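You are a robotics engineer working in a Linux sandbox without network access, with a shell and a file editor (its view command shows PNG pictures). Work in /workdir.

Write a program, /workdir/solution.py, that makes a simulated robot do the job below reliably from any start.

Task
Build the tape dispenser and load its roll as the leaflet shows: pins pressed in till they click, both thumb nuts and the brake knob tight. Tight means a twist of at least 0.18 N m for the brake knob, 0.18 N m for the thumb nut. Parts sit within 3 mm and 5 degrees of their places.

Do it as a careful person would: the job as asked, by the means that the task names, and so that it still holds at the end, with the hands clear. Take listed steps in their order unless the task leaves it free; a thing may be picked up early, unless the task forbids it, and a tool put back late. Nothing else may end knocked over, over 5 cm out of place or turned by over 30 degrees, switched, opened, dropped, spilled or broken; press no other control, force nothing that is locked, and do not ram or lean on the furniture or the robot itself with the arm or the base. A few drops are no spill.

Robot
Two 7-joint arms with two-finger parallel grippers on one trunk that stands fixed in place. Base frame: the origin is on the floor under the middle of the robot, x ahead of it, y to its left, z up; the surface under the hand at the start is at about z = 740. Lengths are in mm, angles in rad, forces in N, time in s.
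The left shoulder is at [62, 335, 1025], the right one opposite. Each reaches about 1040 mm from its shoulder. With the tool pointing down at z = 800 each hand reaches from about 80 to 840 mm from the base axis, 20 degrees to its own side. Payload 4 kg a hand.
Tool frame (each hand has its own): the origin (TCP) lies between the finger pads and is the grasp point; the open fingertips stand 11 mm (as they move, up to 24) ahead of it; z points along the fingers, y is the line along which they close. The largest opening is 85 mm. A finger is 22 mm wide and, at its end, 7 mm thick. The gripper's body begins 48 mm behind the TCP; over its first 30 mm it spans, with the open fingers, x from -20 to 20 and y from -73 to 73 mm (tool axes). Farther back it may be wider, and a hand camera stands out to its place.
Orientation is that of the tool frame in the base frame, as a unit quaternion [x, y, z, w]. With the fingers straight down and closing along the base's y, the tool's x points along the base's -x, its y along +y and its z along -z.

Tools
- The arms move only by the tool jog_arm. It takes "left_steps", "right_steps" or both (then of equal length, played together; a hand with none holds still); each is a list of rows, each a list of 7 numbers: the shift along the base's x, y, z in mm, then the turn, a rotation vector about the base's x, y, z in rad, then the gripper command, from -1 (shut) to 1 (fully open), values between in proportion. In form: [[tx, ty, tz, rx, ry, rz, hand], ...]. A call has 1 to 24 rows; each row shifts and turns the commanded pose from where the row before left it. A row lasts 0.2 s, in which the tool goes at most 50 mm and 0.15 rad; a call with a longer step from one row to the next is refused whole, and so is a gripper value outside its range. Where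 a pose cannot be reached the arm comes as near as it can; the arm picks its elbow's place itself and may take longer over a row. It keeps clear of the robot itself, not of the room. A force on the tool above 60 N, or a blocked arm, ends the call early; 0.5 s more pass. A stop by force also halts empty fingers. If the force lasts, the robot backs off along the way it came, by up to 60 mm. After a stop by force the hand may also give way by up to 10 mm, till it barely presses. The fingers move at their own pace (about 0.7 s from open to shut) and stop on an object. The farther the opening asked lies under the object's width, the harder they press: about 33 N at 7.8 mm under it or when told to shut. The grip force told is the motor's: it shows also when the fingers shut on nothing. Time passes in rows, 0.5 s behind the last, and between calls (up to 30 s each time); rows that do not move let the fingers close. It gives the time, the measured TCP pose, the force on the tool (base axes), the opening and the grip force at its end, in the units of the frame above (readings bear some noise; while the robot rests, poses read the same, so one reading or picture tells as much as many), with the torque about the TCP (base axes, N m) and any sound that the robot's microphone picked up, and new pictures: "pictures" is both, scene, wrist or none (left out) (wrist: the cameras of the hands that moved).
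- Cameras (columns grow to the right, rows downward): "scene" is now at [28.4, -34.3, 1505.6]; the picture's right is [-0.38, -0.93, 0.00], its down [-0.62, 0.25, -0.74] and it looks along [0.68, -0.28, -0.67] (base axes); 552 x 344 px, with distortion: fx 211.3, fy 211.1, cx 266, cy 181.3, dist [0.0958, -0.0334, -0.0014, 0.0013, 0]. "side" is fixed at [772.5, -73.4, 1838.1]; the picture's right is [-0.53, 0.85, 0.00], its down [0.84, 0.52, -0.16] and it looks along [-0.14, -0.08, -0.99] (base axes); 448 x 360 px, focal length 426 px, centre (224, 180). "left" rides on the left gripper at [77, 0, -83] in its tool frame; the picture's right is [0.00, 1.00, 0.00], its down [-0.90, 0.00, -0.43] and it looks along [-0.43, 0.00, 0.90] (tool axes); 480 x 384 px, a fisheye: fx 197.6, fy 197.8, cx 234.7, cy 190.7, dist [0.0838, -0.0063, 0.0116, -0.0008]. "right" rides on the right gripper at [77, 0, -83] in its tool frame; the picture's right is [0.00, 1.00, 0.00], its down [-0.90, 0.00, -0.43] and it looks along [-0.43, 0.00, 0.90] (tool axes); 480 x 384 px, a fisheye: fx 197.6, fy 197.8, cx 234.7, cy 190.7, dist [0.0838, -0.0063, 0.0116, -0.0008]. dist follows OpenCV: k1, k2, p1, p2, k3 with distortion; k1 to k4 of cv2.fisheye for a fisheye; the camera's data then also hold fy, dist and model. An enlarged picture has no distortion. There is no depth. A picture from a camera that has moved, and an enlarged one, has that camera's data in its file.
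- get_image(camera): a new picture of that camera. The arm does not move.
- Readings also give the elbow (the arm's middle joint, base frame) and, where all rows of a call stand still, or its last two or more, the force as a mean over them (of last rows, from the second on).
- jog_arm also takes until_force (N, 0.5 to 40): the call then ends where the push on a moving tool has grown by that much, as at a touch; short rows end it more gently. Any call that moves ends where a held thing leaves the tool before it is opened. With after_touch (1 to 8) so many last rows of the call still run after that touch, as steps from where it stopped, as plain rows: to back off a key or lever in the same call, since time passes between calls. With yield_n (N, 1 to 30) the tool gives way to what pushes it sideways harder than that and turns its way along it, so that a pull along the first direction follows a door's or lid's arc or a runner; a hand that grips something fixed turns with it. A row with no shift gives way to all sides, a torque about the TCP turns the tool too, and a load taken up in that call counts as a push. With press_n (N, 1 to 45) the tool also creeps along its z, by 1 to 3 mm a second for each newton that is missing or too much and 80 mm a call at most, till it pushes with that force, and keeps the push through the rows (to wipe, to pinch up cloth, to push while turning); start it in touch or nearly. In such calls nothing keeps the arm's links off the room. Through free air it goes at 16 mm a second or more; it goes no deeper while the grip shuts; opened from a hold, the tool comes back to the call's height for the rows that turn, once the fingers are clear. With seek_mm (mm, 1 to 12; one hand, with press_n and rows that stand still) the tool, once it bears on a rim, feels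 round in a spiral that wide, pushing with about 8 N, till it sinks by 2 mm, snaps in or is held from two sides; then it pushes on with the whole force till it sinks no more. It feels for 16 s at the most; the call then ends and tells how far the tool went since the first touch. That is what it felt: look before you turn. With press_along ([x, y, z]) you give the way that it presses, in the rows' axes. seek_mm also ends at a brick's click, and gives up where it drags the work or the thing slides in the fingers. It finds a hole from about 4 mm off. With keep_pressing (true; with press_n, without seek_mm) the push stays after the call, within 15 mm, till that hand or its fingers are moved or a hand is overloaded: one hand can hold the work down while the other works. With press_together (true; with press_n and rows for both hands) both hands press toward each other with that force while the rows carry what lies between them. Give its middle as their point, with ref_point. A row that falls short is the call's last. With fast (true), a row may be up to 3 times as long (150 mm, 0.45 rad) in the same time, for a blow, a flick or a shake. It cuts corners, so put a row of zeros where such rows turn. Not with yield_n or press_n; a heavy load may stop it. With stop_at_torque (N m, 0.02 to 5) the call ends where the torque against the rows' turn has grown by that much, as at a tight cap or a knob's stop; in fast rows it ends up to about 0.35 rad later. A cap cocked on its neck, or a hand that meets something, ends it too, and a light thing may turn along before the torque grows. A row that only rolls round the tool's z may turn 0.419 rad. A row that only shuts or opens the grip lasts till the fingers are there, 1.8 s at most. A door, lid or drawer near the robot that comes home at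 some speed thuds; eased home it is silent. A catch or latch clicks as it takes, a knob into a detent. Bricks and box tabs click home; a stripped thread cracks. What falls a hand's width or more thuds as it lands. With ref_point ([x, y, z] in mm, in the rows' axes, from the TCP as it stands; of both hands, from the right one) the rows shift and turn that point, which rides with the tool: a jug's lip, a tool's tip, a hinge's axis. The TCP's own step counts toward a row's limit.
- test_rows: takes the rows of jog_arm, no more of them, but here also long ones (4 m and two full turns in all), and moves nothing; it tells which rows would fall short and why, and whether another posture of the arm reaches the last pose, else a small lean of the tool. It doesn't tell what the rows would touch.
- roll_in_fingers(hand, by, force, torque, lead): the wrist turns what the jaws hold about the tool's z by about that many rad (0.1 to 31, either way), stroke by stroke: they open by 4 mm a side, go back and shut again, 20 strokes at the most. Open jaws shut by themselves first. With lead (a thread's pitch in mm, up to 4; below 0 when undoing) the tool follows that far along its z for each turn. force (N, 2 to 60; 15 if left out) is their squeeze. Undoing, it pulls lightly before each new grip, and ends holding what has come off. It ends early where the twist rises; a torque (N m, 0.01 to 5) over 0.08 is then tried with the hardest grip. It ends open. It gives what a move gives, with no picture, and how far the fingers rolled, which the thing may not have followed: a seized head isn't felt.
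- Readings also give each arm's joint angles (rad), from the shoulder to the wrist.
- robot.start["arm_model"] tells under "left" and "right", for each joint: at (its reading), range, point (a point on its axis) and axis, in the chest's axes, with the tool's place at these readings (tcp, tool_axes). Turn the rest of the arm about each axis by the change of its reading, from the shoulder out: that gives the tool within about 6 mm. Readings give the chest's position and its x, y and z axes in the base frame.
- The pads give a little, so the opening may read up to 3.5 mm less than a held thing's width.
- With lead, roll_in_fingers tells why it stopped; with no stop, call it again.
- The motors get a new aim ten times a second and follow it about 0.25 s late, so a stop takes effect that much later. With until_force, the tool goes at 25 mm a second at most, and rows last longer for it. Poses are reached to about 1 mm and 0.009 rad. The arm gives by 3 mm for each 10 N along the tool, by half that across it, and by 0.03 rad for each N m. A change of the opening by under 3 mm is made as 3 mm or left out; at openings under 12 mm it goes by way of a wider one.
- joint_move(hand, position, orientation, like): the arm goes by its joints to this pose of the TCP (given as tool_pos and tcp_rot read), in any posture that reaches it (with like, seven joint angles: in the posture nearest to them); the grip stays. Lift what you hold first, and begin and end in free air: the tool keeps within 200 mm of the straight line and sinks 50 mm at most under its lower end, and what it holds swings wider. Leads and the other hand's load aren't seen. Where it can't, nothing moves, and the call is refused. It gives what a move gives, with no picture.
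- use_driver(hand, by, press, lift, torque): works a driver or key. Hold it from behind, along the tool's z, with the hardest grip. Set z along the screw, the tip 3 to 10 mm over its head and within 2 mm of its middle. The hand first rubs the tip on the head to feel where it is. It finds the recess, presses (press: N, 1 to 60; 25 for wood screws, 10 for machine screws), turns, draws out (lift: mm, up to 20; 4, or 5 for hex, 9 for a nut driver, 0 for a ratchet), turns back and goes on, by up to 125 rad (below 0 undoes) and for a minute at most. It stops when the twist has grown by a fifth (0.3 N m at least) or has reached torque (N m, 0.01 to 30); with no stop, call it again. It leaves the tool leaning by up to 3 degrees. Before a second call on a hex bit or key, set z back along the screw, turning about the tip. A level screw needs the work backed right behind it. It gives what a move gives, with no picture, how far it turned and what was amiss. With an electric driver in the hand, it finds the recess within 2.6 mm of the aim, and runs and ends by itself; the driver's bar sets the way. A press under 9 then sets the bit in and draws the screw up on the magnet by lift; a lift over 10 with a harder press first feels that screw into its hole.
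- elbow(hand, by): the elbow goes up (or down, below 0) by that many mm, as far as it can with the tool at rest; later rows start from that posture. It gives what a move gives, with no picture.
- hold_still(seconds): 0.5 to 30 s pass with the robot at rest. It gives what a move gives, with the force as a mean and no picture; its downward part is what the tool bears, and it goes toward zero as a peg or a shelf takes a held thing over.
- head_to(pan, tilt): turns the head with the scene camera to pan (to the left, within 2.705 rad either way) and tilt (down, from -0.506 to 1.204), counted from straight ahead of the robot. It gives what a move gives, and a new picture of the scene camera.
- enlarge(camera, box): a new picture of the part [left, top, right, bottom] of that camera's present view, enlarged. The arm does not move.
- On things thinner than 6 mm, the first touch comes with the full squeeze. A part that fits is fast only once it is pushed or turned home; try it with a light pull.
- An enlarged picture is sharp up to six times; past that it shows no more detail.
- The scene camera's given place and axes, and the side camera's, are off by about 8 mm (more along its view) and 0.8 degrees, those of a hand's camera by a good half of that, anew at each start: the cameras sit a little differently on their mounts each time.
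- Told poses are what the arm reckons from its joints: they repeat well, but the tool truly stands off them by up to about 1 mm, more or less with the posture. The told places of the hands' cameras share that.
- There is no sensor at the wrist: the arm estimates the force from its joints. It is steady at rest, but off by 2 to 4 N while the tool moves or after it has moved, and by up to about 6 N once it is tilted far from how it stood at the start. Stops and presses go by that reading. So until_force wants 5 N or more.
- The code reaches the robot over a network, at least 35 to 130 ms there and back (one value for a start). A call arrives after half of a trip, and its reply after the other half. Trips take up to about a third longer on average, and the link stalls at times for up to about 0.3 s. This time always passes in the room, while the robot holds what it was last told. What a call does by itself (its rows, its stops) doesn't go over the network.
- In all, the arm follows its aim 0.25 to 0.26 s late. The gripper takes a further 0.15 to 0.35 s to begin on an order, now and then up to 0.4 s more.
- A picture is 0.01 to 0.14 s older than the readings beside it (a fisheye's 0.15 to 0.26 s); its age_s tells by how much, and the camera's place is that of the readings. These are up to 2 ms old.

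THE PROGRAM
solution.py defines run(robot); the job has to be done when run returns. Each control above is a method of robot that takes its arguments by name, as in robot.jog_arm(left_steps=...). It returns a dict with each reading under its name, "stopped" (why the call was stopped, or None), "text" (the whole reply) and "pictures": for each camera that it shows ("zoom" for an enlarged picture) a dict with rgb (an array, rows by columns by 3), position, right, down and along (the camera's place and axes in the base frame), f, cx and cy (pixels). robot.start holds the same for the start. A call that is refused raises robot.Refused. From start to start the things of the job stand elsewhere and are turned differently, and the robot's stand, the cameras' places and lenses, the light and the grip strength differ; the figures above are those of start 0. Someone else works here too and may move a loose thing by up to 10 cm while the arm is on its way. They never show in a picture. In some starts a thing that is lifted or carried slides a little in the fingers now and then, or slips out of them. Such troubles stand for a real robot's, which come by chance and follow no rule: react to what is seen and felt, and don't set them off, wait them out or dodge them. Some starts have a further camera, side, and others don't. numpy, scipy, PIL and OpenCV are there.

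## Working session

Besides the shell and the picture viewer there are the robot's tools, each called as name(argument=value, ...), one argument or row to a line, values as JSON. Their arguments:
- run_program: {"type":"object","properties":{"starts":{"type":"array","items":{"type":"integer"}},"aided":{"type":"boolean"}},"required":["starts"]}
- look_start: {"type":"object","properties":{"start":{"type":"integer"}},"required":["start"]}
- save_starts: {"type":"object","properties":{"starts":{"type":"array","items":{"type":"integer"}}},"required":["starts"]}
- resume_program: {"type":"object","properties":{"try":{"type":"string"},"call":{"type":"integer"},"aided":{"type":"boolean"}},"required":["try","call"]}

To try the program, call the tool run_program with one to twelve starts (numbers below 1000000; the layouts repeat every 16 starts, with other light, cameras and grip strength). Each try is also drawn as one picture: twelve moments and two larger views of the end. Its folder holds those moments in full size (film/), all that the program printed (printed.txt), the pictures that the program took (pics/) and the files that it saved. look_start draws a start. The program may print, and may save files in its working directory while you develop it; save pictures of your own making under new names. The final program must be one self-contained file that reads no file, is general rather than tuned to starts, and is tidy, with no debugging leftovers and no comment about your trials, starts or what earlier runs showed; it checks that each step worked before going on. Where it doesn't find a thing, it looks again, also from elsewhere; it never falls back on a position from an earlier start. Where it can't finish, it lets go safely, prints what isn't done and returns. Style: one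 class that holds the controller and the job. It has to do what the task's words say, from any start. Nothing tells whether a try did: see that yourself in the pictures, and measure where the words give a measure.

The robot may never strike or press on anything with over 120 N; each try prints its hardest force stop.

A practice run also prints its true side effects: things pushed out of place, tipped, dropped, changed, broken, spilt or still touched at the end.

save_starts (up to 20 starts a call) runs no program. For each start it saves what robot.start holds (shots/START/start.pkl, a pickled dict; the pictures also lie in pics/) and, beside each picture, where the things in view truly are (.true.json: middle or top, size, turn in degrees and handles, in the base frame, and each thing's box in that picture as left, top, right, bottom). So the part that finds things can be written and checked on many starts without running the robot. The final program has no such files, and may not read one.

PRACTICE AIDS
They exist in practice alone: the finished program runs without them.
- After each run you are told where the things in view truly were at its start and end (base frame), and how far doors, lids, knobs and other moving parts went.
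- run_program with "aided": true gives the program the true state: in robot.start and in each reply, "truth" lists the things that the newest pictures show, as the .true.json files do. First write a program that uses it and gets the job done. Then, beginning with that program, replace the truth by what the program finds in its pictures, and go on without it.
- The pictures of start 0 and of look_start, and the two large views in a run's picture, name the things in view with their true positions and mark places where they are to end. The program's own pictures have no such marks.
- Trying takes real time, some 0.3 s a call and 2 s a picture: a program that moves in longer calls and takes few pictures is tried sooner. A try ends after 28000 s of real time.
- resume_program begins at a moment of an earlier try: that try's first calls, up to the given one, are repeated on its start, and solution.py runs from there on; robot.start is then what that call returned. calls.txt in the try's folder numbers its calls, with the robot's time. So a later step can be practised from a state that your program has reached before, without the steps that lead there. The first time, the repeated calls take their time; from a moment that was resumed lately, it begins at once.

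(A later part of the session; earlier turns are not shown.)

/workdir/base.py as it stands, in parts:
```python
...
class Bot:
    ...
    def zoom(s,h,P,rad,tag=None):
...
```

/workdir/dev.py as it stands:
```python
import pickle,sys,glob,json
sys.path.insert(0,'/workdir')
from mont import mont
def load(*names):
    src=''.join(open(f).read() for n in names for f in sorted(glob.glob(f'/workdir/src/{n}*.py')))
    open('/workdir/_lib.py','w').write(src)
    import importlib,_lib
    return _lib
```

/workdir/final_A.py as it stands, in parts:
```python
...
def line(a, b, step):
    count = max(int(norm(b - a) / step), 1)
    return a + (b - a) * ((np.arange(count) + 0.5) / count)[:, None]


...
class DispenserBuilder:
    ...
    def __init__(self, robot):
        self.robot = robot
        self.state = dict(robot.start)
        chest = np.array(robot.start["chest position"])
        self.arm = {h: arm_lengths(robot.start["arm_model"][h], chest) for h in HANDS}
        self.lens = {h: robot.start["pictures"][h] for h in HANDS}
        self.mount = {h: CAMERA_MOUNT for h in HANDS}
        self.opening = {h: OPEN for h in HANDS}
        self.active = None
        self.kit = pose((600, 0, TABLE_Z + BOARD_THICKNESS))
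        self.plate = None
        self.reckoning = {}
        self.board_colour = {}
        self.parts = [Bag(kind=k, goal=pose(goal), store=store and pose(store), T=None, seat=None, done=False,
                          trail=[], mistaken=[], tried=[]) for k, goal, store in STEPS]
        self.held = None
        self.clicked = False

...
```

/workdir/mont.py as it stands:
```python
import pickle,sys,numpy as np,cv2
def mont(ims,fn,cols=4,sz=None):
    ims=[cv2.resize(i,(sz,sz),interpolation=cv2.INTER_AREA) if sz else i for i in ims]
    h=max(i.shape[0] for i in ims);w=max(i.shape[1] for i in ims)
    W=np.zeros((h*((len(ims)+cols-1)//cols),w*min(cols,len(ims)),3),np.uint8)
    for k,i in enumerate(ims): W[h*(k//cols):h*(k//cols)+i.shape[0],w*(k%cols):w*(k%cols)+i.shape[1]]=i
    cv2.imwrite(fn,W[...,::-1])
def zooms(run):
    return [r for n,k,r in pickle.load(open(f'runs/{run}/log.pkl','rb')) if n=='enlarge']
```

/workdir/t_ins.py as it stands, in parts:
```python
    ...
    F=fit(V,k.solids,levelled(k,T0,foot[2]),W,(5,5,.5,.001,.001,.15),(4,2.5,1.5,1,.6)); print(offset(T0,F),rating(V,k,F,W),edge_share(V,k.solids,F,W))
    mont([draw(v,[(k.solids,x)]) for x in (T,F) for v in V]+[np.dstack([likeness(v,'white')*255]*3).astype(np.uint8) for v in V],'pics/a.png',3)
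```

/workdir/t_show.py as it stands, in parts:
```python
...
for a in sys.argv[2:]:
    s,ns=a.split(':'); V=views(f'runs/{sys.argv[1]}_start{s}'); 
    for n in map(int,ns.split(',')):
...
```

run_program(
  starts=[98,99,101,103,104,105,106,108,110,111],
)

```text
start 98: the program ran to its end; ended at 1572 s after 580 calls; force stops 0; side effects: none; picture: runs/024_start98/film.png
truly, at the start (base frame, mm): brake washer middle [730.0, -145.0, 762.0], turned -90.0 degrees; roll hub middle [504.0, -137.0, 774.0], turned -109.0 degrees; new tape roll middle [558.0, -318.0, 776.0], turned -134.0 degrees; brake collar middle [735.0, -358.0, 758.0], turned 84.0 degrees; pressure roller middle [689.0, 86.0, 774.0], turned -107.0 degrees; guide roller middle [514.0, 157.0, 774.0], turned 62.0 degrees; tape wiper middle [510.0, 385.0, 777.0], turned -90.0 degrees; hand grip middle [759.0, 401.0, 778.0], turned -19.0 degrees; cheek plate middle [602.0, 407.0, 762.0], turned 75.0 degrees; brake knob middle [732.0, -18.0, 761.0], turned 75.0 degrees; axle pin middle [510.0, 255.0, 785.0], turned -90.0 degrees; thumb nut middle [662.0, -272.0, 759.0], turned -34.0 degrees; axle pin middle [510.0, 315.0, 785.0], turned -90.0 degrees; thumb nut middle [770.0, -269.0, 759.0], turned -56.0 degrees; side plate middle [600.0, 55.0, 790.0], turned -90.0 degrees; tape dispenser kit board middle [620.0, 55.0, 756.0], turned -90.0 degrees
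truly, at the end (base frame, mm): brake washer middle [601.0, 2.0, 760.0], turned -40.0 degrees; roll hub middle [600.0, 2.0, 784.0], turned -109.0 degrees; new tape roll middle [600.0, 2.0, 789.0], turned -105.0 degrees; brake collar middle [600.0, 2.0, 812.0], turned 113.0 degrees; pressure roller middle [563.0, 132.0, 786.0], turned -114.0 degrees; guide roller middle [563.0, 85.0, 786.0], turned 47.0 degrees; tape wiper middle [600.0, 154.0, 783.0], turned -90.0 degrees; hand grip middle [637.0, 107.0, 784.0], turned -90.0 degrees; cheek plate middle [599.0, 111.0, 820.0], turned -90.0 degrees; brake knob middle [601.0, 2.0, 827.0], turned 73.0 degrees; axle pin middle [563.0, 84.0, 787.0], turned -105.0 degrees; thumb nut middle [637.0, 134.0, 822.0], turned 32.0 degrees; axle pin middle [563.0, 132.0, 787.0], turned -104.0 degrees; thumb nut middle [637.0, 80.0, 822.0], turned -36.0 degrees
The pressure roller: it is not where it was seen.
The brake washer: the fingers did not get it.
The dispenser is built and loaded.

start 99: the program ran to its end; ended at 1590 s after 578 calls; force stops 0; side effects: none; picture: runs/024_start99/film.png
truly, at the start (base frame, mm): brake washer middle [730.0, -295.0, 762.0], turned -90.0 degrees; roll hub middle [762.0, -522.0, 774.0], turned -93.0 degrees; new tape roll middle [481.0, -472.0, 776.0], turned -45.0 degrees; brake collar middle [506.0, -370.0, 758.0], turned 153.0 degrees; pressure roller middle [625.0, 90.0, 774.0], turned -105.0 degrees; guide roller middle [663.0, 133.0, 774.0], turned 61.0 degrees; tape wiper middle [510.0, 235.0, 777.0], turned -90.0 degrees; hand grip middle [732.0, 255.0, 778.0], turned -134.0 degrees; cheek plate middle [459.0, -47.0, 762.0], turned 55.0 degrees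; brake knob middle [670.0, -264.0, 761.0], turned -112.0 degrees; axle pin middle [510.0, 105.0, 785.0], turned -90.0 degrees; thumb nut middle [687.0, -425.0, 759.0], turned 83.0 degrees; axle pin middle [510.0, 165.0, 785.0], turned -90.0 degrees; thumb nut middle [666.0, -477.0, 759.0], turned 156.0 degrees; side plate middle [600.0, -95.0, 790.0], turned -90.0 degrees; tape dispenser kit board middle [620.0, -95.0, 756.0], turned -90.0 degrees
truly, at the end (base frame, mm): brake washer middle [601.0, -146.0, 760.0], turned -75.0 degrees; roll hub middle [601.0, -147.0, 784.0], turned -14.0 degrees; new tape roll middle [602.0, -147.0, 789.0], turned 0.0 degrees; brake collar middle [601.0, -147.0, 812.0], turned 168.0 degrees; pressure roller middle [563.0, -17.0, 786.0], turned -119.0 degrees; guide roller middle [563.0, -65.0, 786.0], turned 31.0 degrees; tape wiper middle [600.0, 4.0, 783.0], turned -90.0 degrees; hand grip middle [637.0, -42.0, 784.0], turned 90.0 degrees; cheek plate middle [600.0, -37.0, 820.0], turned -90.0 degrees; brake knob middle [601.0, -147.0, 827.0], turned -113.0 degrees; axle pin middle [563.0, -65.0, 787.0], turned -105.0 degrees; thumb nut middle [637.0, -69.0, 822.0], turned 118.0 degrees; axle pin middle [563.0, -17.0, 787.0], turned -105.0 degrees; thumb nut middle [637.0, -15.0, 822.0], turned -168.0 degrees
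The roll hub: it left the fingers.
The roll hub: it left the fingers.
The roll hub: it left the fingers.
The dispenser is built and loaded.

start 101: the program ran to its end; ended at 1427 s after 513 calls; force stops 0; side effects: none; picture: runs/024_start101/film.png
truly, at the start (base frame, mm): brake washer middle [730.0, -245.0, 762.0], turned -90.0 degrees; roll hub middle [457.0, -174.0, 774.0], turned 146.0 degrees; new tape roll middle [518.0, -428.0, 776.0], turned 171.0 degrees; brake collar middle [632.0, -404.0, 758.0], turned -159.0 degrees; pressure roller middle [590.0, 145.0, 774.0], turned -90.0 degrees; guide roller middle [565.0, 302.0, 774.0], turned 75.0 degrees; tape wiper middle [510.0, 285.0, 777.0], turned -90.0 degrees; hand grip middle [638.0, 363.0, 778.0], turned 90.0 degrees; cheek plate middle [694.0, 224.0, 762.0], turned 87.0 degrees; brake knob middle [680.0, -194.0, 761.0], turned -16.0 degrees; axle pin middle [510.0, 155.0, 785.0], turned -90.0 degrees; thumb nut middle [610.0, -302.0, 759.0], turned 83.0 degrees; axle pin middle [510.0, 215.0, 785.0], turned -90.0 degrees; thumb nut middle [702.0, -426.0, 759.0], turned 175.0 degrees; side plate middle [600.0, -45.0, 790.0], turned -90.0 degrees; tape dispenser kit board middle [620.0, -45.0, 756.0], turned -90.0 degrees
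truly, at the end (base frame, mm): brake washer middle [600.0, -98.0, 760.0], turned -46.0 degrees; roll hub middle [601.0, -97.0, 784.0], turned 161.0 degrees; new tape roll middle [601.0, -97.0, 789.0], turned -159.0 degrees; brake collar middle [601.0, -98.0, 812.0], turned -130.0 degrees; pressure roller middle [563.0, 32.0, 786.0], turned -121.0 degrees; guide roller middle [563.0, -16.0, 786.0], turned 44.0 degrees; tape wiper middle [600.0, 54.0, 783.0], turned -90.0 degrees; hand grip middle [637.0, 7.0, 784.0], turned -90.0 degrees; cheek plate middle [600.0, 12.0, 820.0], turned -90.0 degrees; brake knob middle [601.0, -97.0, 827.0], turned 13.0 degrees; axle pin middle [563.0, -15.0, 787.0], turned -90.0 degrees; thumb nut middle [637.0, 34.0, 822.0], turned 103.0 degrees; axle pin middle [563.0, 33.0, 787.0], turned -106.0 degrees; thumb nut middle [637.0, -20.0, 822.0], turned -145.0 degrees
The dispenser is built and loaded.

start 103: the program ran to its end; ended at 2033 s after 706 calls; force stops 0; side effects: none; picture: runs/024_start103/film.png
truly, at the start (base frame, mm): brake washer middle [730.0, -245.0, 762.0], turned -90.0 degrees; roll hub middle [571.0, -243.0, 774.0], turned 109.0 degrees; new tape roll middle [501.0, -383.0, 776.0], turned 81.0 degrees; brake collar middle [466.0, -173.0, 758.0], turned -46.0 degrees; pressure roller middle [717.0, -50.0, 774.0], turned -131.0 degrees; guide roller middle [495.0, 183.0, 774.0], turned 101.0 degrees; tape wiper middle [510.0, 285.0, 777.0], turned -90.0 degrees; hand grip middle [445.0, 68.0, 776.0], turned 158.0 degrees; cheek plate middle [648.0, 307.0, 762.0], turned 119.0 degrees; brake knob middle [662.0, -265.0, 761.0], turned 103.0 degrees; axle pin middle [510.0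, 155.0, 785.0], turned -90.0 degrees; thumb nut middle [439.0, -269.0, 752.0], turned -73.0 degrees; axle pin middle [510.0, 215.0, 785.0], turned -90.0 degrees; thumb nut middle [682.0, -431.0, 759.0], turned 138.0 degrees; side plate middle [600.0, -45.0, 790.0], turned -90.0 degrees; tape dispenser kit board middle [620.0, -45.0, 756.0], turned -90.0 degrees
truly, at the end (base frame, mm): 
The thumb nut: it left the fingers.
The thumb nut: it was not found.
The thumb nut: it was not found.
The thumb nut: it is not where it was seen.
The thumb nut: it is not where it was seen.
The thumb nut: it was not found.
The thumb nut: it was not found.
The thumb nut: it was not found.
The thumb nut: it is not where it was seen.
The thumb nut: it was not found.
The thumb nut: it is not where it was seen.
The thumb nut: it was not found.
Not done: thumb nut, thumb nut, brake washer, roll hub, tape roll, brake collar, brake knob.

start 104: the program ran to its end; ended at 1540 s after 569 calls; force stops 0; side effects: none; picture: runs/024_start104/film.png
truly, at the start (base frame, mm): brake washer middle [730.0, -345.0, 762.0], turned -90.0 degrees; roll hub middle [457.0, -210.0, 774.0], turned -85.0 degrees; new tape roll middle [436.0, -361.0, 773.0], turned 8.0 degrees; brake collar middle [554.0, -374.0, 758.0], turned -54.0 degrees; pressure roller middle [602.0, 76.0, 774.0], turned -84.0 degrees; guide roller middle [506.0, 273.0, 774.0], turned -128.0 degrees; tape wiper middle [510.0, 185.0, 777.0], turned -90.0 degrees; hand grip middle [708.0, 243.0, 778.0], turned -124.0 degrees; cheek plate middle [705.0, 85.0, 762.0], turned -90.0 degrees; brake knob middle [750.0, -251.0, 761.0], turned 151.0 degrees; axle pin middle [510.0, 55.0, 785.0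], turned -90.0 degrees; thumb nut middle [711.0, -574.0, 759.0], turned 46.0 degrees; axle pin middle [510.0, 115.0, 785.0], turned -90.0 degrees; thumb nut middle [622.0, -451.0, 759.0], turned 13.0 degrees; side plate middle [600.0, -145.0, 790.0], turned -90.0 degrees; tape dispenser kit board middle [620.0, -145.0, 756.0], turned -90.0 degrees
truly, at the end (base frame, mm): brake washer middle [600.0, -197.0, 760.0], turned -75.0 degrees; roll hub middle [600.0, -197.0, 784.0], turned -86.0 degrees; new tape roll middle [600.0, -197.0, 789.0], turned 22.0 degrees; brake collar middle [600.0, -197.0, 812.0], turned -39.0 degrees; pressure roller middle [563.0, -67.0, 786.0], turned -99.0 degrees; guide roller middle [562.0, -114.0, 786.0], turned -174.0 degrees; tape wiper middle [600.0, -46.0, 783.0], turned -90.0 degrees; hand grip middle [637.0, -91.0, 784.0], turned 90.0 degrees; cheek plate middle [599.0, -88.0, 820.0], turned -90.0 degrees; brake knob middle [600.0, -197.0, 827.0], turned 148.0 degrees; axle pin middle [562.0, -115.0, 787.0], turned -105.0 degrees; thumb nut middle [636.0, -119.0, 822.0], turned 61.0 degrees; axle pin middle [563.0, -67.0, 787.0], turned -107.0 degrees; thumb nut middle [637.0, -65.0, 822.0], turned 45.0 degrees; tape strip middle [688.0, 710.0, 837.0], its own corners [[667.0, 697.0, 864.0], [688.0, 685.0, 864.0], [709.0, 722.0, 809.0], [688.0, 734.0, 809.0]], 73% lying open
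The tape wiper: it left the fingers.
The cheek plate: it left the fingers.
The dispenser is built and loaded.

start 105: the program ran to its end; ended at 1509 s after 537 calls; force stops 0; side effects: none; picture: runs/024_start105/film.png
truly, at the start (base frame, mm): brake washer middle [730.0, -245.0, 762.0], turned -90.0 degrees; roll hub middle [513.0, -236.0, 774.0], turned 10.0 degrees; new tape roll middle [477.0, -398.0, 776.0], turned -7.0 degrees; brake collar middle [569.0, -328.0, 758.0], turned -164.0 degrees; pressure roller middle [748.0, -47.0, 774.0], turned 4.0 degrees; guide roller middle [766.0, 225.0, 774.0], turned -159.0 degrees; tape wiper middle [510.0, 285.0, 777.0], turned -90.0 degrees; hand grip middle [593.0, 409.0, 773.0], turned 142.0 degrees; cheek plate middle [675.0, 211.0, 762.0], turned 89.0 degrees; brake knob middle [605.0, -196.0, 761.0], turned 28.0 degrees; axle pin middle [510.0, 155.0, 785.0], turned -90.0 degrees; thumb nut middle [769.0, -487.0, 751.0], turned -155.0 degrees; axle pin middle [510.0, 215.0, 785.0], turned -90.0 degrees; thumb nut middle [683.0, -459.0, 759.0], turned -134.0 degrees; side plate middle [600.0, -45.0, 790.0], turned -90.0 degrees; tape dispenser kit board middle [620.0, -45.0, 756.0], turned -90.0 degrees
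truly, at the end (base frame, mm): brake washer middle [600.0, -98.0, 760.0], turned -60.0 degrees; roll hub middle [600.0, -98.0, 784.0], turned 24.0 degrees; new tape roll middle [600.0, -98.0, 789.0], turned 24.0 degrees; brake collar middle [600.0, -97.0, 812.0], turned -134.0 degrees; pressure roller middle [563.0, 32.0, 786.0], turned 4.0 degrees; guide roller middle [562.0, -15.0, 786.0], turned 171.0 degrees; tape wiper middle [599.0, 54.0, 783.0], turned -90.0 degrees; hand grip middle [636.0, 7.0, 784.0], turned 89.0 degrees; cheek plate middle [599.0, 11.0, 820.0], turned -90.0 degrees; brake knob middle [600.0, -98.0, 827.0], turned -27.0 degrees; axle pin middle [562.0, -16.0, 787.0], turned -105.0 degrees; thumb nut middle [636.0, -20.0, 822.0], turned -83.0 degrees; axle pin middle [562.0, 32.0, 787.0], turned -105.0 degrees; thumb nut middle [636.0, 34.0, 822.0], turned -100.0 degrees
The dispenser is built and loaded.

start 106: the program ran to its end; ended at 1662 s after 614 calls; force stops 0; side effects: none; picture: runs/024_start106/film.png
truly, at the start (base frame, mm): brake washer middle [780.0, -245.0, 762.0], turned -90.0 degrees; roll hub middle [509.0, -228.0, 774.0], turned 23.0 degrees; new tape roll middle [669.0, -304.0, 776.0], turned -59.0 degrees; brake collar middle [590.0, -462.0, 758.0], turned -72.0 degrees; pressure roller middle [656.0, 96.0, 774.0], turned -25.0 degrees; guide roller middle [819.0, 279.0, 774.0], turned -79.0 degrees; tape wiper middle [560.0, 285.0, 777.0], turned -90.0 degrees; hand grip middle [492.0, 201.0, 775.0], turned 38.0 degrees; cheek plate middle [733.0, 260.0, 762.0], turned -168.0 degrees; brake knob middle [804.0, -143.0, 761.0], turned 80.0 degrees; axle pin middle [560.0, 155.0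, 785.0], turned -90.0 degrees; thumb nut middle [751.0, -464.0, 759.0], turned 1.0 degrees; axle pin middle [560.0, 215.0, 785.0], turned -90.0 degrees; thumb nut middle [770.0, -362.0, 759.0], turned 167.0 degrees; side plate middle [650.0, -45.0, 790.0], turned -90.0 degrees; tape dispenser kit board middle [670.0, -45.0, 756.0], turned -90.0 degrees
truly, at the end (base frame, mm): brake washer middle [649.0, -97.0, 760.0], turned -76.0 degrees; roll hub middle [650.0, -96.0, 784.0], turned 26.0 degrees; new tape roll middle [650.0, -96.0, 789.0], turned -49.0 degrees; brake collar middle [650.0, -97.0, 812.0], turned -10.0 degrees; pressure roller middle [613.0, 33.0, 786.0], turned -56.0 degrees; guide roller middle [612.0, -14.0, 786.0], turned -137.0 degrees; tape wiper middle [650.0, 55.0, 783.0], turned -90.0 degrees; hand grip middle [687.0, 9.0, 784.0], turned 89.0 degrees; cheek plate middle [649.0, 13.0, 820.0], turned -91.0 degrees; brake knob middle [650.0, -97.0, 827.0], turned 64.0 degrees; axle pin middle [612.0, -14.0, 787.0], turned -106.0 degrees; thumb nut middle [686.0, -19.0, 822.0], turned 34.0 degrees; axle pin middle [613.0, 34.0, 787.0], turned -105.0 degrees; thumb nut middle [687.0, 35.0, 822.0], turned -173.0 degrees
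The cheek plate: it left the fingers.
The tape roll: it is not where it was seen.
The brake collar: it left the fingers.
The dispenser is built and loaded.

start 108: the program ran to its end; ended at 1480 s after 523 calls; force stops 0; side effects: none; picture: runs/024_start108/film.png
truly, at the start (base frame, mm): brake washer middle [730.0, -195.0, 762.0], turned -90.0 degrees; roll hub middle [484.0, -183.0, 774.0], turned -177.0 degrees; new tape roll middle [599.0, -333.0, 776.0], turned -53.0 degrees; brake collar middle [553.0, -438.0, 751.0], turned -2.0 degrees; pressure roller middle [722.0, 9.0, 774.0], turned -42.0 degrees; guide roller middle [485.0, 163.0, 774.0], turned 146.0 degrees; tape wiper middle [510.0, 335.0, 777.0], turned -90.0 degrees; hand grip middle [622.0, 460.0, 773.0], turned 129.0 degrees; cheek plate middle [664.0, 308.0, 762.0], turned 68.0 degrees; brake knob middle [708.0, -78.0, 761.0], turned 153.0 degrees; axle pin middle [510.0, 205.0, 785.0], turned -90.0 degrees; thumb nut middle [469.0, -376.0, 759.0], turned 174.0 degrees; axle pin middle [510.0, 265.0, 785.0], turned -90.0 degrees; thumb nut middle [447.0, -263.0, 752.0], turned -29.0 degrees; side plate middle [600.0, 5.0, 790.0], turned -90.0 degrees; tape dispenser kit board middle [620.0, 5.0, 756.0], turned -90.0 degrees
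truly, at the end (base frame, mm): brake washer middle [600.0, -46.0, 760.0], turned -75.0 degrees; roll hub middle [599.0, -46.0, 784.0], turned -163.0 degrees; new tape roll middle [599.0, -47.0, 789.0], turned -22.0 degrees; brake collar middle [599.0, -46.0, 812.0], turned 151.0 degrees; pressure roller middle [563.0, 84.0, 786.0], turned -43.0 degrees; guide roller middle [562.0, 36.0, 786.0], turned 136.0 degrees; tape wiper middle [600.0, 104.0, 783.0], turned -91.0 degrees; hand grip middle [636.0, 58.0, 784.0], turned 90.0 degrees; cheek plate middle [598.0, 63.0, 820.0], turned -90.0 degrees; brake knob middle [600.0, -47.0, 827.0], turned 146.0 degrees; axle pin middle [562.0, 36.0, 787.0], turned -100.0 degrees; thumb nut middle [637.0, 85.0, 822.0], turned -167.0 degrees; axle pin middle [563.0, 84.0, 787.0], turned -105.0 degrees; thumb nut middle [636.0, 31.0, 822.0], turned -56.0 degrees
The dispenser is built and loaded.

start 110: the program ran to its end; ended at 1607 s after 583 calls; force stops 0; side effects: none; picture: runs/024_start110/film.png
truly, at the start (base frame, mm): brake washer middle [730.0, -295.0, 762.0], turned -90.0 degrees; roll hub middle [464.0, -124.0, 774.0], turned -106.0 degrees; new tape roll middle [626.0, -544.0, 773.0], turned -25.0 degrees; brake collar middle [756.0, -493.0, 758.0], turned 116.0 degrees; pressure roller middle [666.0, 49.0, 774.0], turned 28.0 degrees; guide roller middle [482.0, 309.0, 774.0], turned 147.0 degrees; tape wiper middle [510.0, 235.0, 777.0], turned -90.0 degrees; hand grip middle [650.0, 309.0, 778.0], turned 44.0 degrees; cheek plate middle [711.0, 177.0, 762.0], turned 169.0 degrees; brake knob middle [697.0, -23.0, 761.0], turned 33.0 degrees; axle pin middle [510.0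, 105.0, 785.0], turned -90.0 degrees; thumb nut middle [566.0, -445.0, 759.0], turned -174.0 degrees; axle pin middle [510.0, 165.0, 785.0], turned -90.0 degrees; thumb nut middle [628.0, -355.0, 759.0], turned 59.0 degrees; side plate middle [600.0, -95.0, 790.0], turned -90.0 degrees; tape dispenser kit board middle [620.0, -95.0, 756.0], turned -90.0 degrees
truly, at the end (base frame, mm): brake washer middle [601.0, -147.0, 760.0], turned -74.0 degrees; roll hub middle [600.0, -147.0, 784.0], turned -121.0 degrees; new tape roll middle [601.0, -147.0, 789.0], turned 80.0 degrees; brake collar middle [601.0, -147.0, 812.0], turned 146.0 degrees; pressure roller middle [563.0, -18.0, 786.0], turned 12.0 degrees; guide roller middle [563.0, -65.0, 786.0], turned 102.0 degrees; tape wiper middle [601.0, 4.0, 783.0], turned -90.0 degrees; hand grip middle [637.0, -42.0, 784.0], turned -90.0 degrees; cheek plate middle [599.0, -38.0, 820.0], turned -90.0 degrees; brake knob middle [600.0, -147.0, 827.0], turned 16.0 degrees; axle pin middle [563.0, -65.0, 787.0], turned -105.0 degrees; thumb nut middle [637.0, -69.0, 822.0], turned -148.0 degrees; axle pin middle [563.0, -17.0, 787.0], turned -105.0 degrees; thumb nut middle [637.0, -15.0, 822.0], turned 12.0 degrees
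The thumb nut: it left the fingers.
The dispenser is built and loaded.

start 111: the program ran to its end; ended at 1595 s after 580 calls; force stops 0; side effects: none; picture: runs/024_start111/film.png
truly, at the start (base frame, mm): brake washer middle [780.0, -195.0, 762.0], turned -90.0 degrees; roll hub middle [514.0, -92.0, 774.0], turned 91.0 degrees; new tape roll middle [589.0, -379.0, 776.0], turned 92.0 degrees; brake collar middle [700.0, -310.0, 758.0], turned 38.0 degrees; pressure roller middle [743.0, 145.0, 774.0], turned -54.0 degrees; guide roller middle [546.0, 58.0, 774.0], turned 55.0 degrees; tape wiper middle [560.0, 335.0, 777.0], turned -90.0 degrees; hand grip middle [584.0, 417.0, 778.0], turned -162.0 degrees; cheek plate middle [721.0, 265.0, 762.0], turned -178.0 degrees; brake knob middle [674.0, 148.0, 761.0], turned -170.0 degrees; axle pin middle [560.0, 205.0, 785.0], turned -90.0 degrees; thumb nut middle [634.0, -285.0, 759.0], turned -94.0 degrees; axle pin middle [560.0, 265.0, 785.0], turned -90.0 degrees; thumb nut middle [771.0, -393.0, 759.0], turned -176.0 degrees; side plate middle [650.0, 5.0, 790.0], turned -90.0 degrees; tape dispenser kit board middle [670.0, 5.0, 756.0], turned -90.0 degrees
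truly, at the end (base frame, mm): brake washer middle [649.0, -46.0, 760.0], turned -59.0 degrees; roll hub middle [649.0, -46.0, 784.0], turned 91.0 degrees; new tape roll middle [649.0, -46.0, 789.0], turned 123.0 degrees; brake collar middle [650.0, -46.0, 812.0], turned 69.0 degrees; pressure roller middle [613.0, 84.0, 786.0], turned -43.0 degrees; guide roller middle [612.0, 36.0, 786.0], turned 55.0 degrees; tape wiper middle [650.0, 104.0, 783.0], turned -90.0 degrees; hand grip middle [687.0, 59.0, 784.0], turned 90.0 degrees; cheek plate middle [649.0, 64.0, 820.0], turned -90.0 degrees; brake knob middle [650.0, -47.0, 827.0], turned -125.0 degrees; axle pin middle [612.0, 36.0, 787.0], turned -105.0 degrees; thumb nut middle [687.0, 85.0, 822.0], turned -77.0 degrees; axle pin middle [612.0, 84.0, 787.0], turned -106.0 degrees; thumb nut middle [686.0, 31.0, 822.0], turned -161.0 degrees
The pressure roller: it has moved.
The pressure roller: it is not where it was seen.
The dispenser is built and loaded.
```

```bash
cd /workdir; ls runs/024_start103; ls runs/024_start103/pics | wc -l; ls runs/024_start103/pics | tail -4; cmp solution.py final_A.py && echo same
```

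```text
calls.txt
film
film.png
pics
printed.txt
solution.py
496
764_zoom.json
764_zoom.png
765_zoom.json
765_zoom.png
same
```

View /workdir/runs/024_start103/film.png

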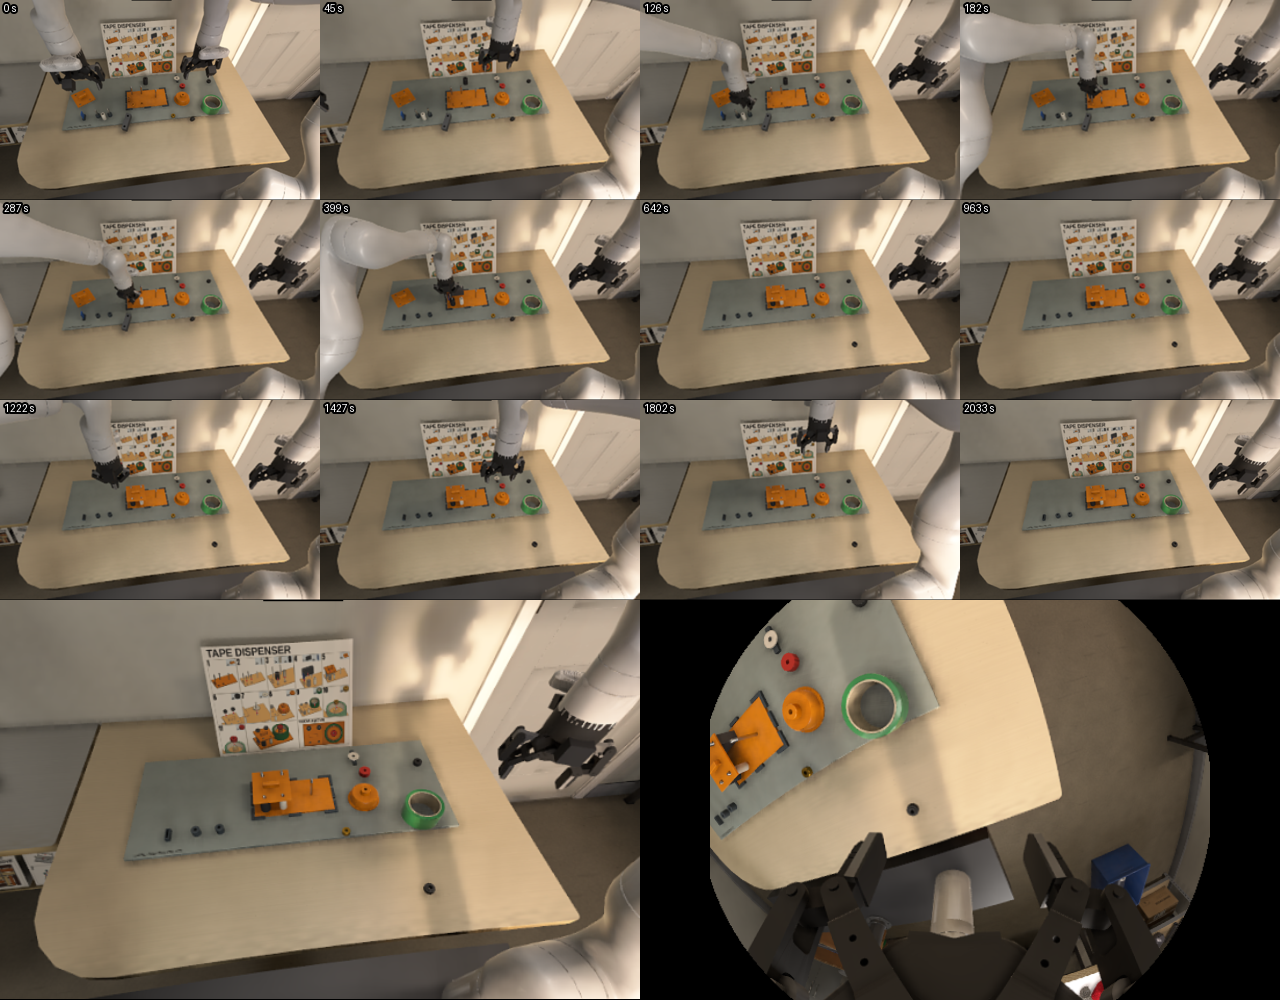

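View /workdir/runs/024_start99/film.png

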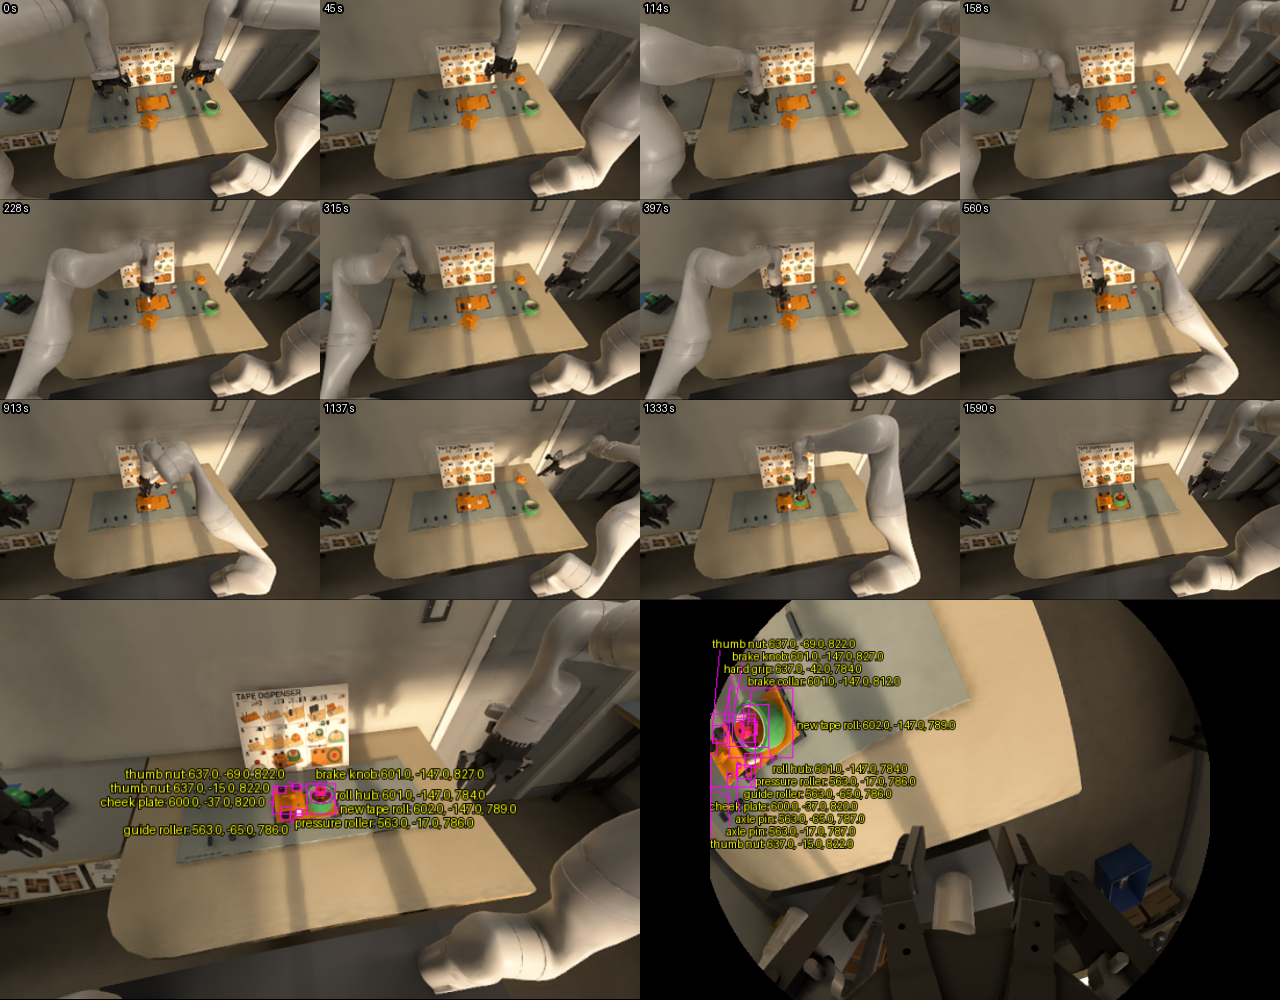

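```bash
cd /workdir && export OMP_NUM_THREADS=1 && ls runs/024_start99/pics | head -8; cat runs/024_start99/pics/000_scene.json | head -c 700; echo; ls runs/024_start99/pics/*zoom.json | head -1 | xargs cat | head -c 500; python - <<'E'
from dev import *
import json
out=[]
for s in (98,99,101,103,104,106,108,110):
    d=f'runs/024_start{s}/pics/'; c=json.load(open(d+'000_scene.json')); im=cv2.imread(d+'000_scene.png')
    X,Y=np.meshgrid(np.arange(1100,0,-3.),np.arange(900,-900,-3.),indexing='ij')
    P=np.stack([X,Y,0*X+740],-1)-c['position']; R=np.array([c['right'],c['down'],c['along']])
    q=(P@R.T).reshape(-1,3); K=np.array([[c['f'],0,c['cx']],[0,c.get('fy',c['f']),c['cy']],[0,0,1.]])
    uv=cv2.projectPoints(q,np.zeros(3),np.zeros(3),K,np.array(c['dist'],float))[0].reshape(*X.shape,2).astype(np.float32)
    o=cv2.remap(im,uv[...,0],uv[...,1],1)
    for x in range(100,1100,100): cv2.line(o,(0,(1100-x)//3),(600,(1100-x)//3),(0,255,255),1) if x in(200,900) else None; cv2.putText(o,str(x),(0,(1100-x)//3),0,.35,(0,255,255))
    for y in range(-800,900,200): cv2.putText(o,str(y),((900-y)//3-10,360),0,.35,(0,255,255)); cv2.line(o,((900-y)//3,340),((900-y)//3,350),(0,255,255))
    out.append(o)
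cv2.imwrite('pics/a.png',np.vstack([np.hstack(out[i:i+2]) for i in range(0,8,2)]))
E
```

```text
000_left.json
000_left.png
000_right.json
000_right.png
000_scene.json
000_scene.png
000_side.json
000_side.png
{"position": [24.5, -13.1, 1491.0], "right": [-0.16, -0.9871, 0.0], "down": [-0.7776, 0.126, -0.616], "along": [0.6081, -0.0986, -0.7877], "f": 224.9, "cx": 266.0, "cy": 181.3, "fy": 224.7, "dist": [0.0958, -0.0334, -0.0014, 0.0013, 0], "model": "radial", "age_s": 0.024}
{"position": [566.2, -59.5, 1141.4], "right": [-0.0056, -1.0, 0.0056], "down": [-0.947, 0.0071, 0.3213], "along": [-0.3213, -0.0036, -0.947], "f": 228.1, "cx": 242.8, "cy": 353.6, "age_s": 0.195}Traceback (most recent call last):
  File "<stdin>", line 5, in <module>
NameError: name 'cv2' is not defined
```

View /workdir/pics/a.png

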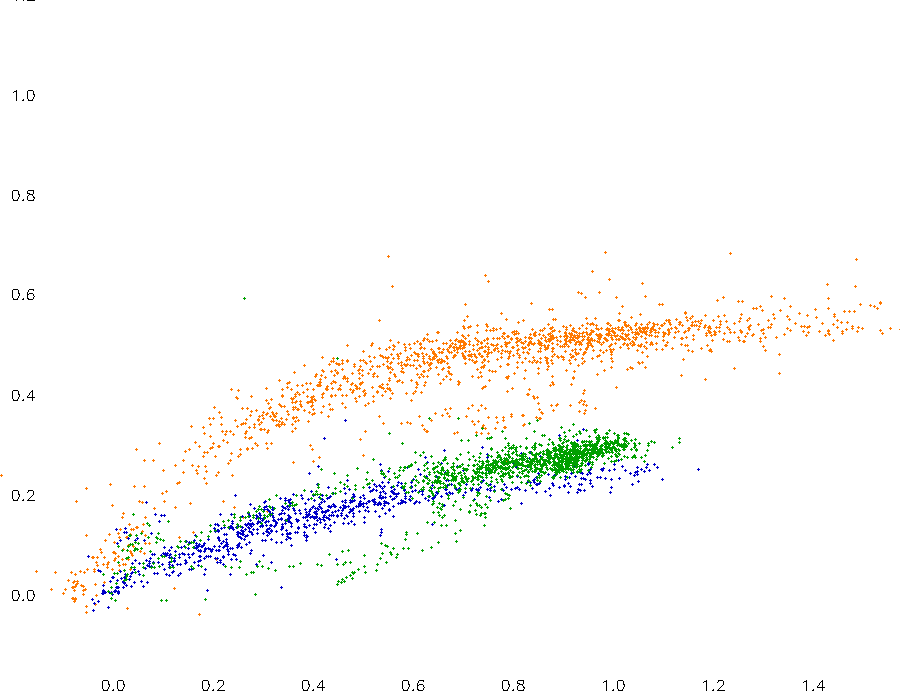

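```bash
cd /workdir && export OMP_NUM_THREADS=1 && python - <<'E'
import json,cv2,glob,numpy as np
out=[]
for s in (98,99,101,103,104,106):
    d=f'runs/024_start{s}/pics/'; c=json.load(open(d+'000_scene.json')); im=cv2.imread(d+'000_scene.png')
    X,Y=np.meshgrid(np.arange(1100,0,-3.),np.arange(900,-900,-3.),indexing='ij')
    P=np.stack([X,Y,0*X+740],-1)-c['position']; R=np.array([c['right'],c['down'],c['along']])
    q=(P@R.T).reshape(-1,3); K=np.array([[c['f'],0,c['cx']],[0,c.get('fy',c['f']),c['cy']],[0,0,1.]])
    uv=cv2.projectPoints(q,np.zeros(3),np.zeros(3),K,np.array(c['dist'],float))[0].reshape(*X.shape,2).astype(np.float32)
    o=cv2.remap(im,uv[...,0],uv[...,1],1)
    for x in range(100,1100,100): cv2.line(o,(0,(1100-x)//3),(600,(1100-x)//3),(0,255,255),1) if x in(200,900) else None; cv2.putText(o,str(x),(0,(1100-x)//3),0,.35,(0,255,255))
    for y in range(-800,900,200): cv2.putText(o,str(y),((900-y)//3-10,360),0,.35,(0,255,255)); cv2.line(o,((900-y)//3,340),((900-y)//3,350),(0,255,255))
    out.append(o)
cv2.imwrite('pics/a.png',np.vstack([np.hstack(out[i:i+2]) for i in range(0,6,2)]))
F=sorted(glob.glob('runs/024_start99/pics/*zoom.png'))
L=open('runs/024_start99/calls.txt').read().split('\n')
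T=[l for l in L if 'enlarge' in l]; print(len(F),len(T),T[:2],F[:2])
E
grep -n "" runs/024_start99/calls.txt | sed -n 400,500p | awk '{printf "%s %s %s | ",$1,$2,substr($4,1,3)}' | sed 's/[0-9]*://g' | cut -c1-2500
```

```text
129 129 ['5 19.1 s enlarge', '8 23.2 s enlarge'] ['runs/024_start99/pics/007_zoom.png', 'runs/024_start99/pics/011_zoom.png']
400 1085.2 jog | 401 1086.0 jog | 402 1086.1 enl | 403 1090.7 jog | 404 1091.5 jog | 405 1091.6 enl | 406 1097.0 jog | 407 1097.8 jog | 408 1097.9 enl | 409 1103.6 jog | 410 1104.4 jog | 411 1104.5 enl | 412 1106.0 jog | 413 1107.2 jog | 414 1108.8 jog | 415 1109.8 jog | 416 1111.5 jog | 417 1112.9 jog | 418 1114.5 jog | 419 1118.0 jog | 420 1118.8 jog | 421 1118.9 enl | 422 1124.1 jog | 423 1124.9 jog | 424 1125.0 enl | 425 1129.8 jog | 426 1131.3 jog | 427 1131.5 enl | 428 1136.7 jog | 429 1137.5 jog | 430 1137.6 enl | 431 1144.2 jog | 432 1145.0 jog | 433 1145.0 enl | 434 1146.4 jog | 435 1147.6 jog | 436 1149.2 jog | 437 1150.2 jog | 438 1152.0 jog | 439 1153.3 jog | 440 1155.2 jog | 441 1156.8 jog | 442 1159.1 jog | 443 1159.9 jog | 444 1160.0 enl | 445 1165.4 jog | 446 1166.2 jog | 447 1166.3 enl | 448 1170.3 jog | 449 1171.1 jog | 450 1171.2 enl | 451 1176.4 jog | 452 1177.2 jog | 453 1177.3 enl | 454 1183.8 jog | 455 1184.6 jog | 456 1184.7 enl | 457 1186.0 jog | 458 1187.2 jog | 459 1188.8 jog | 460 1189.8 jog | 461 1191.2 jog | 462 1192.6 jog | 463 1197.9 jog | 464 1198.8 jog | 465 1199.1 enl | 466 1204.6 enl | 467 1206.1 jog | 468 1207.1 jog | 469 1208.1 jog | 470 1210.3 jog | 471 1212.5 jog | 472 1214.3 jog | 473 1216.7 jog | 474 1217.5 jog | 475 1217.5 enl | 476 1225.7 jog | 477 1227.2 jog | 478 1228.0 jog | 479 1228.1 enl | 480 1232.9 jog | 481 1233.7 jog | 482 1233.8 enl | 483 1239.1 jog | 484 1239.9 jog | 485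 1240.0 enl | 486 1245.1 jog | 487 1245.9 jog | 488 1246.0 enl | 489 1247.5 jog | 490 1248.8 jog | 491 1250.4 jog | 492 1251.3 jog | 493 1252.7 jog | 494 1254.1 jog | 495 1258.9 jog | 496 1259.7 jog | 497 1259.8 enl | 498 1266.1 jog | 499 1266.9 jog | 500 1267.0 enl | 
```

View /workdir/pics/a.png

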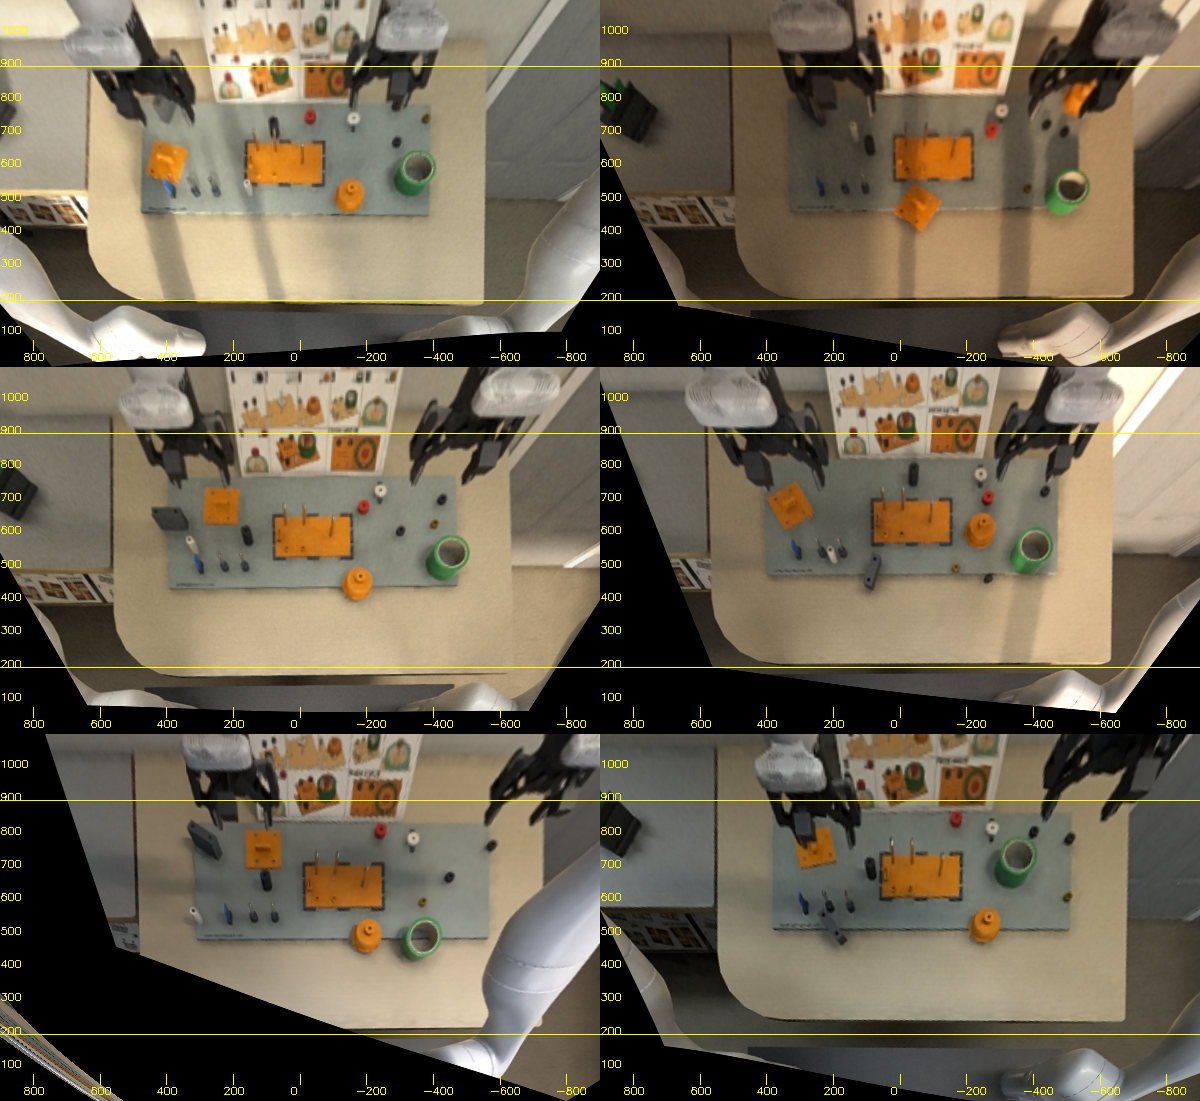

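```bash
cd /workdir && cat > t_fin.py <<'E'
import json,cv2,glob,sys,numpy as np
# t_fin.py RUN start:from-to ... : the zoom pictures of a final-build run
out=[]
for a in sys.argv[2:]:
    s,r=a.split(':'); lo,hi=map(int,r.split('-')); d=f'runs/{sys.argv[1]}_start{s}'
    F=sorted(glob.glob(d+'/pics/*zoom.png'),key=lambda f:int(f.split('/')[-1].split('_')[0])); N=[int(l.split()[0]) for l in open(d+'/calls.txt') if 'enlarge' in l]
    for f,n in zip(F,N):
        if lo<=n<=hi:
            im=cv2.resize(cv2.imread(f),(320,320)); c=json.load(open(f[:-3]+'json'))
            cv2.putText(im,f'{s}:{n} '+' '.join(f'{x:.0f}' for x in c['position']),(3,14),0,.5,(0,255,255),1); out.append(im)
while len(out)%5: out.append(0*out[0])
cv2.imwrite('pics/a.png',np.vstack([np.hstack(out[i:i+5]) for i in range(0,len(out),5)]))
E
python t_fin.py 024 99:365-476
```

```text
(no output)
```

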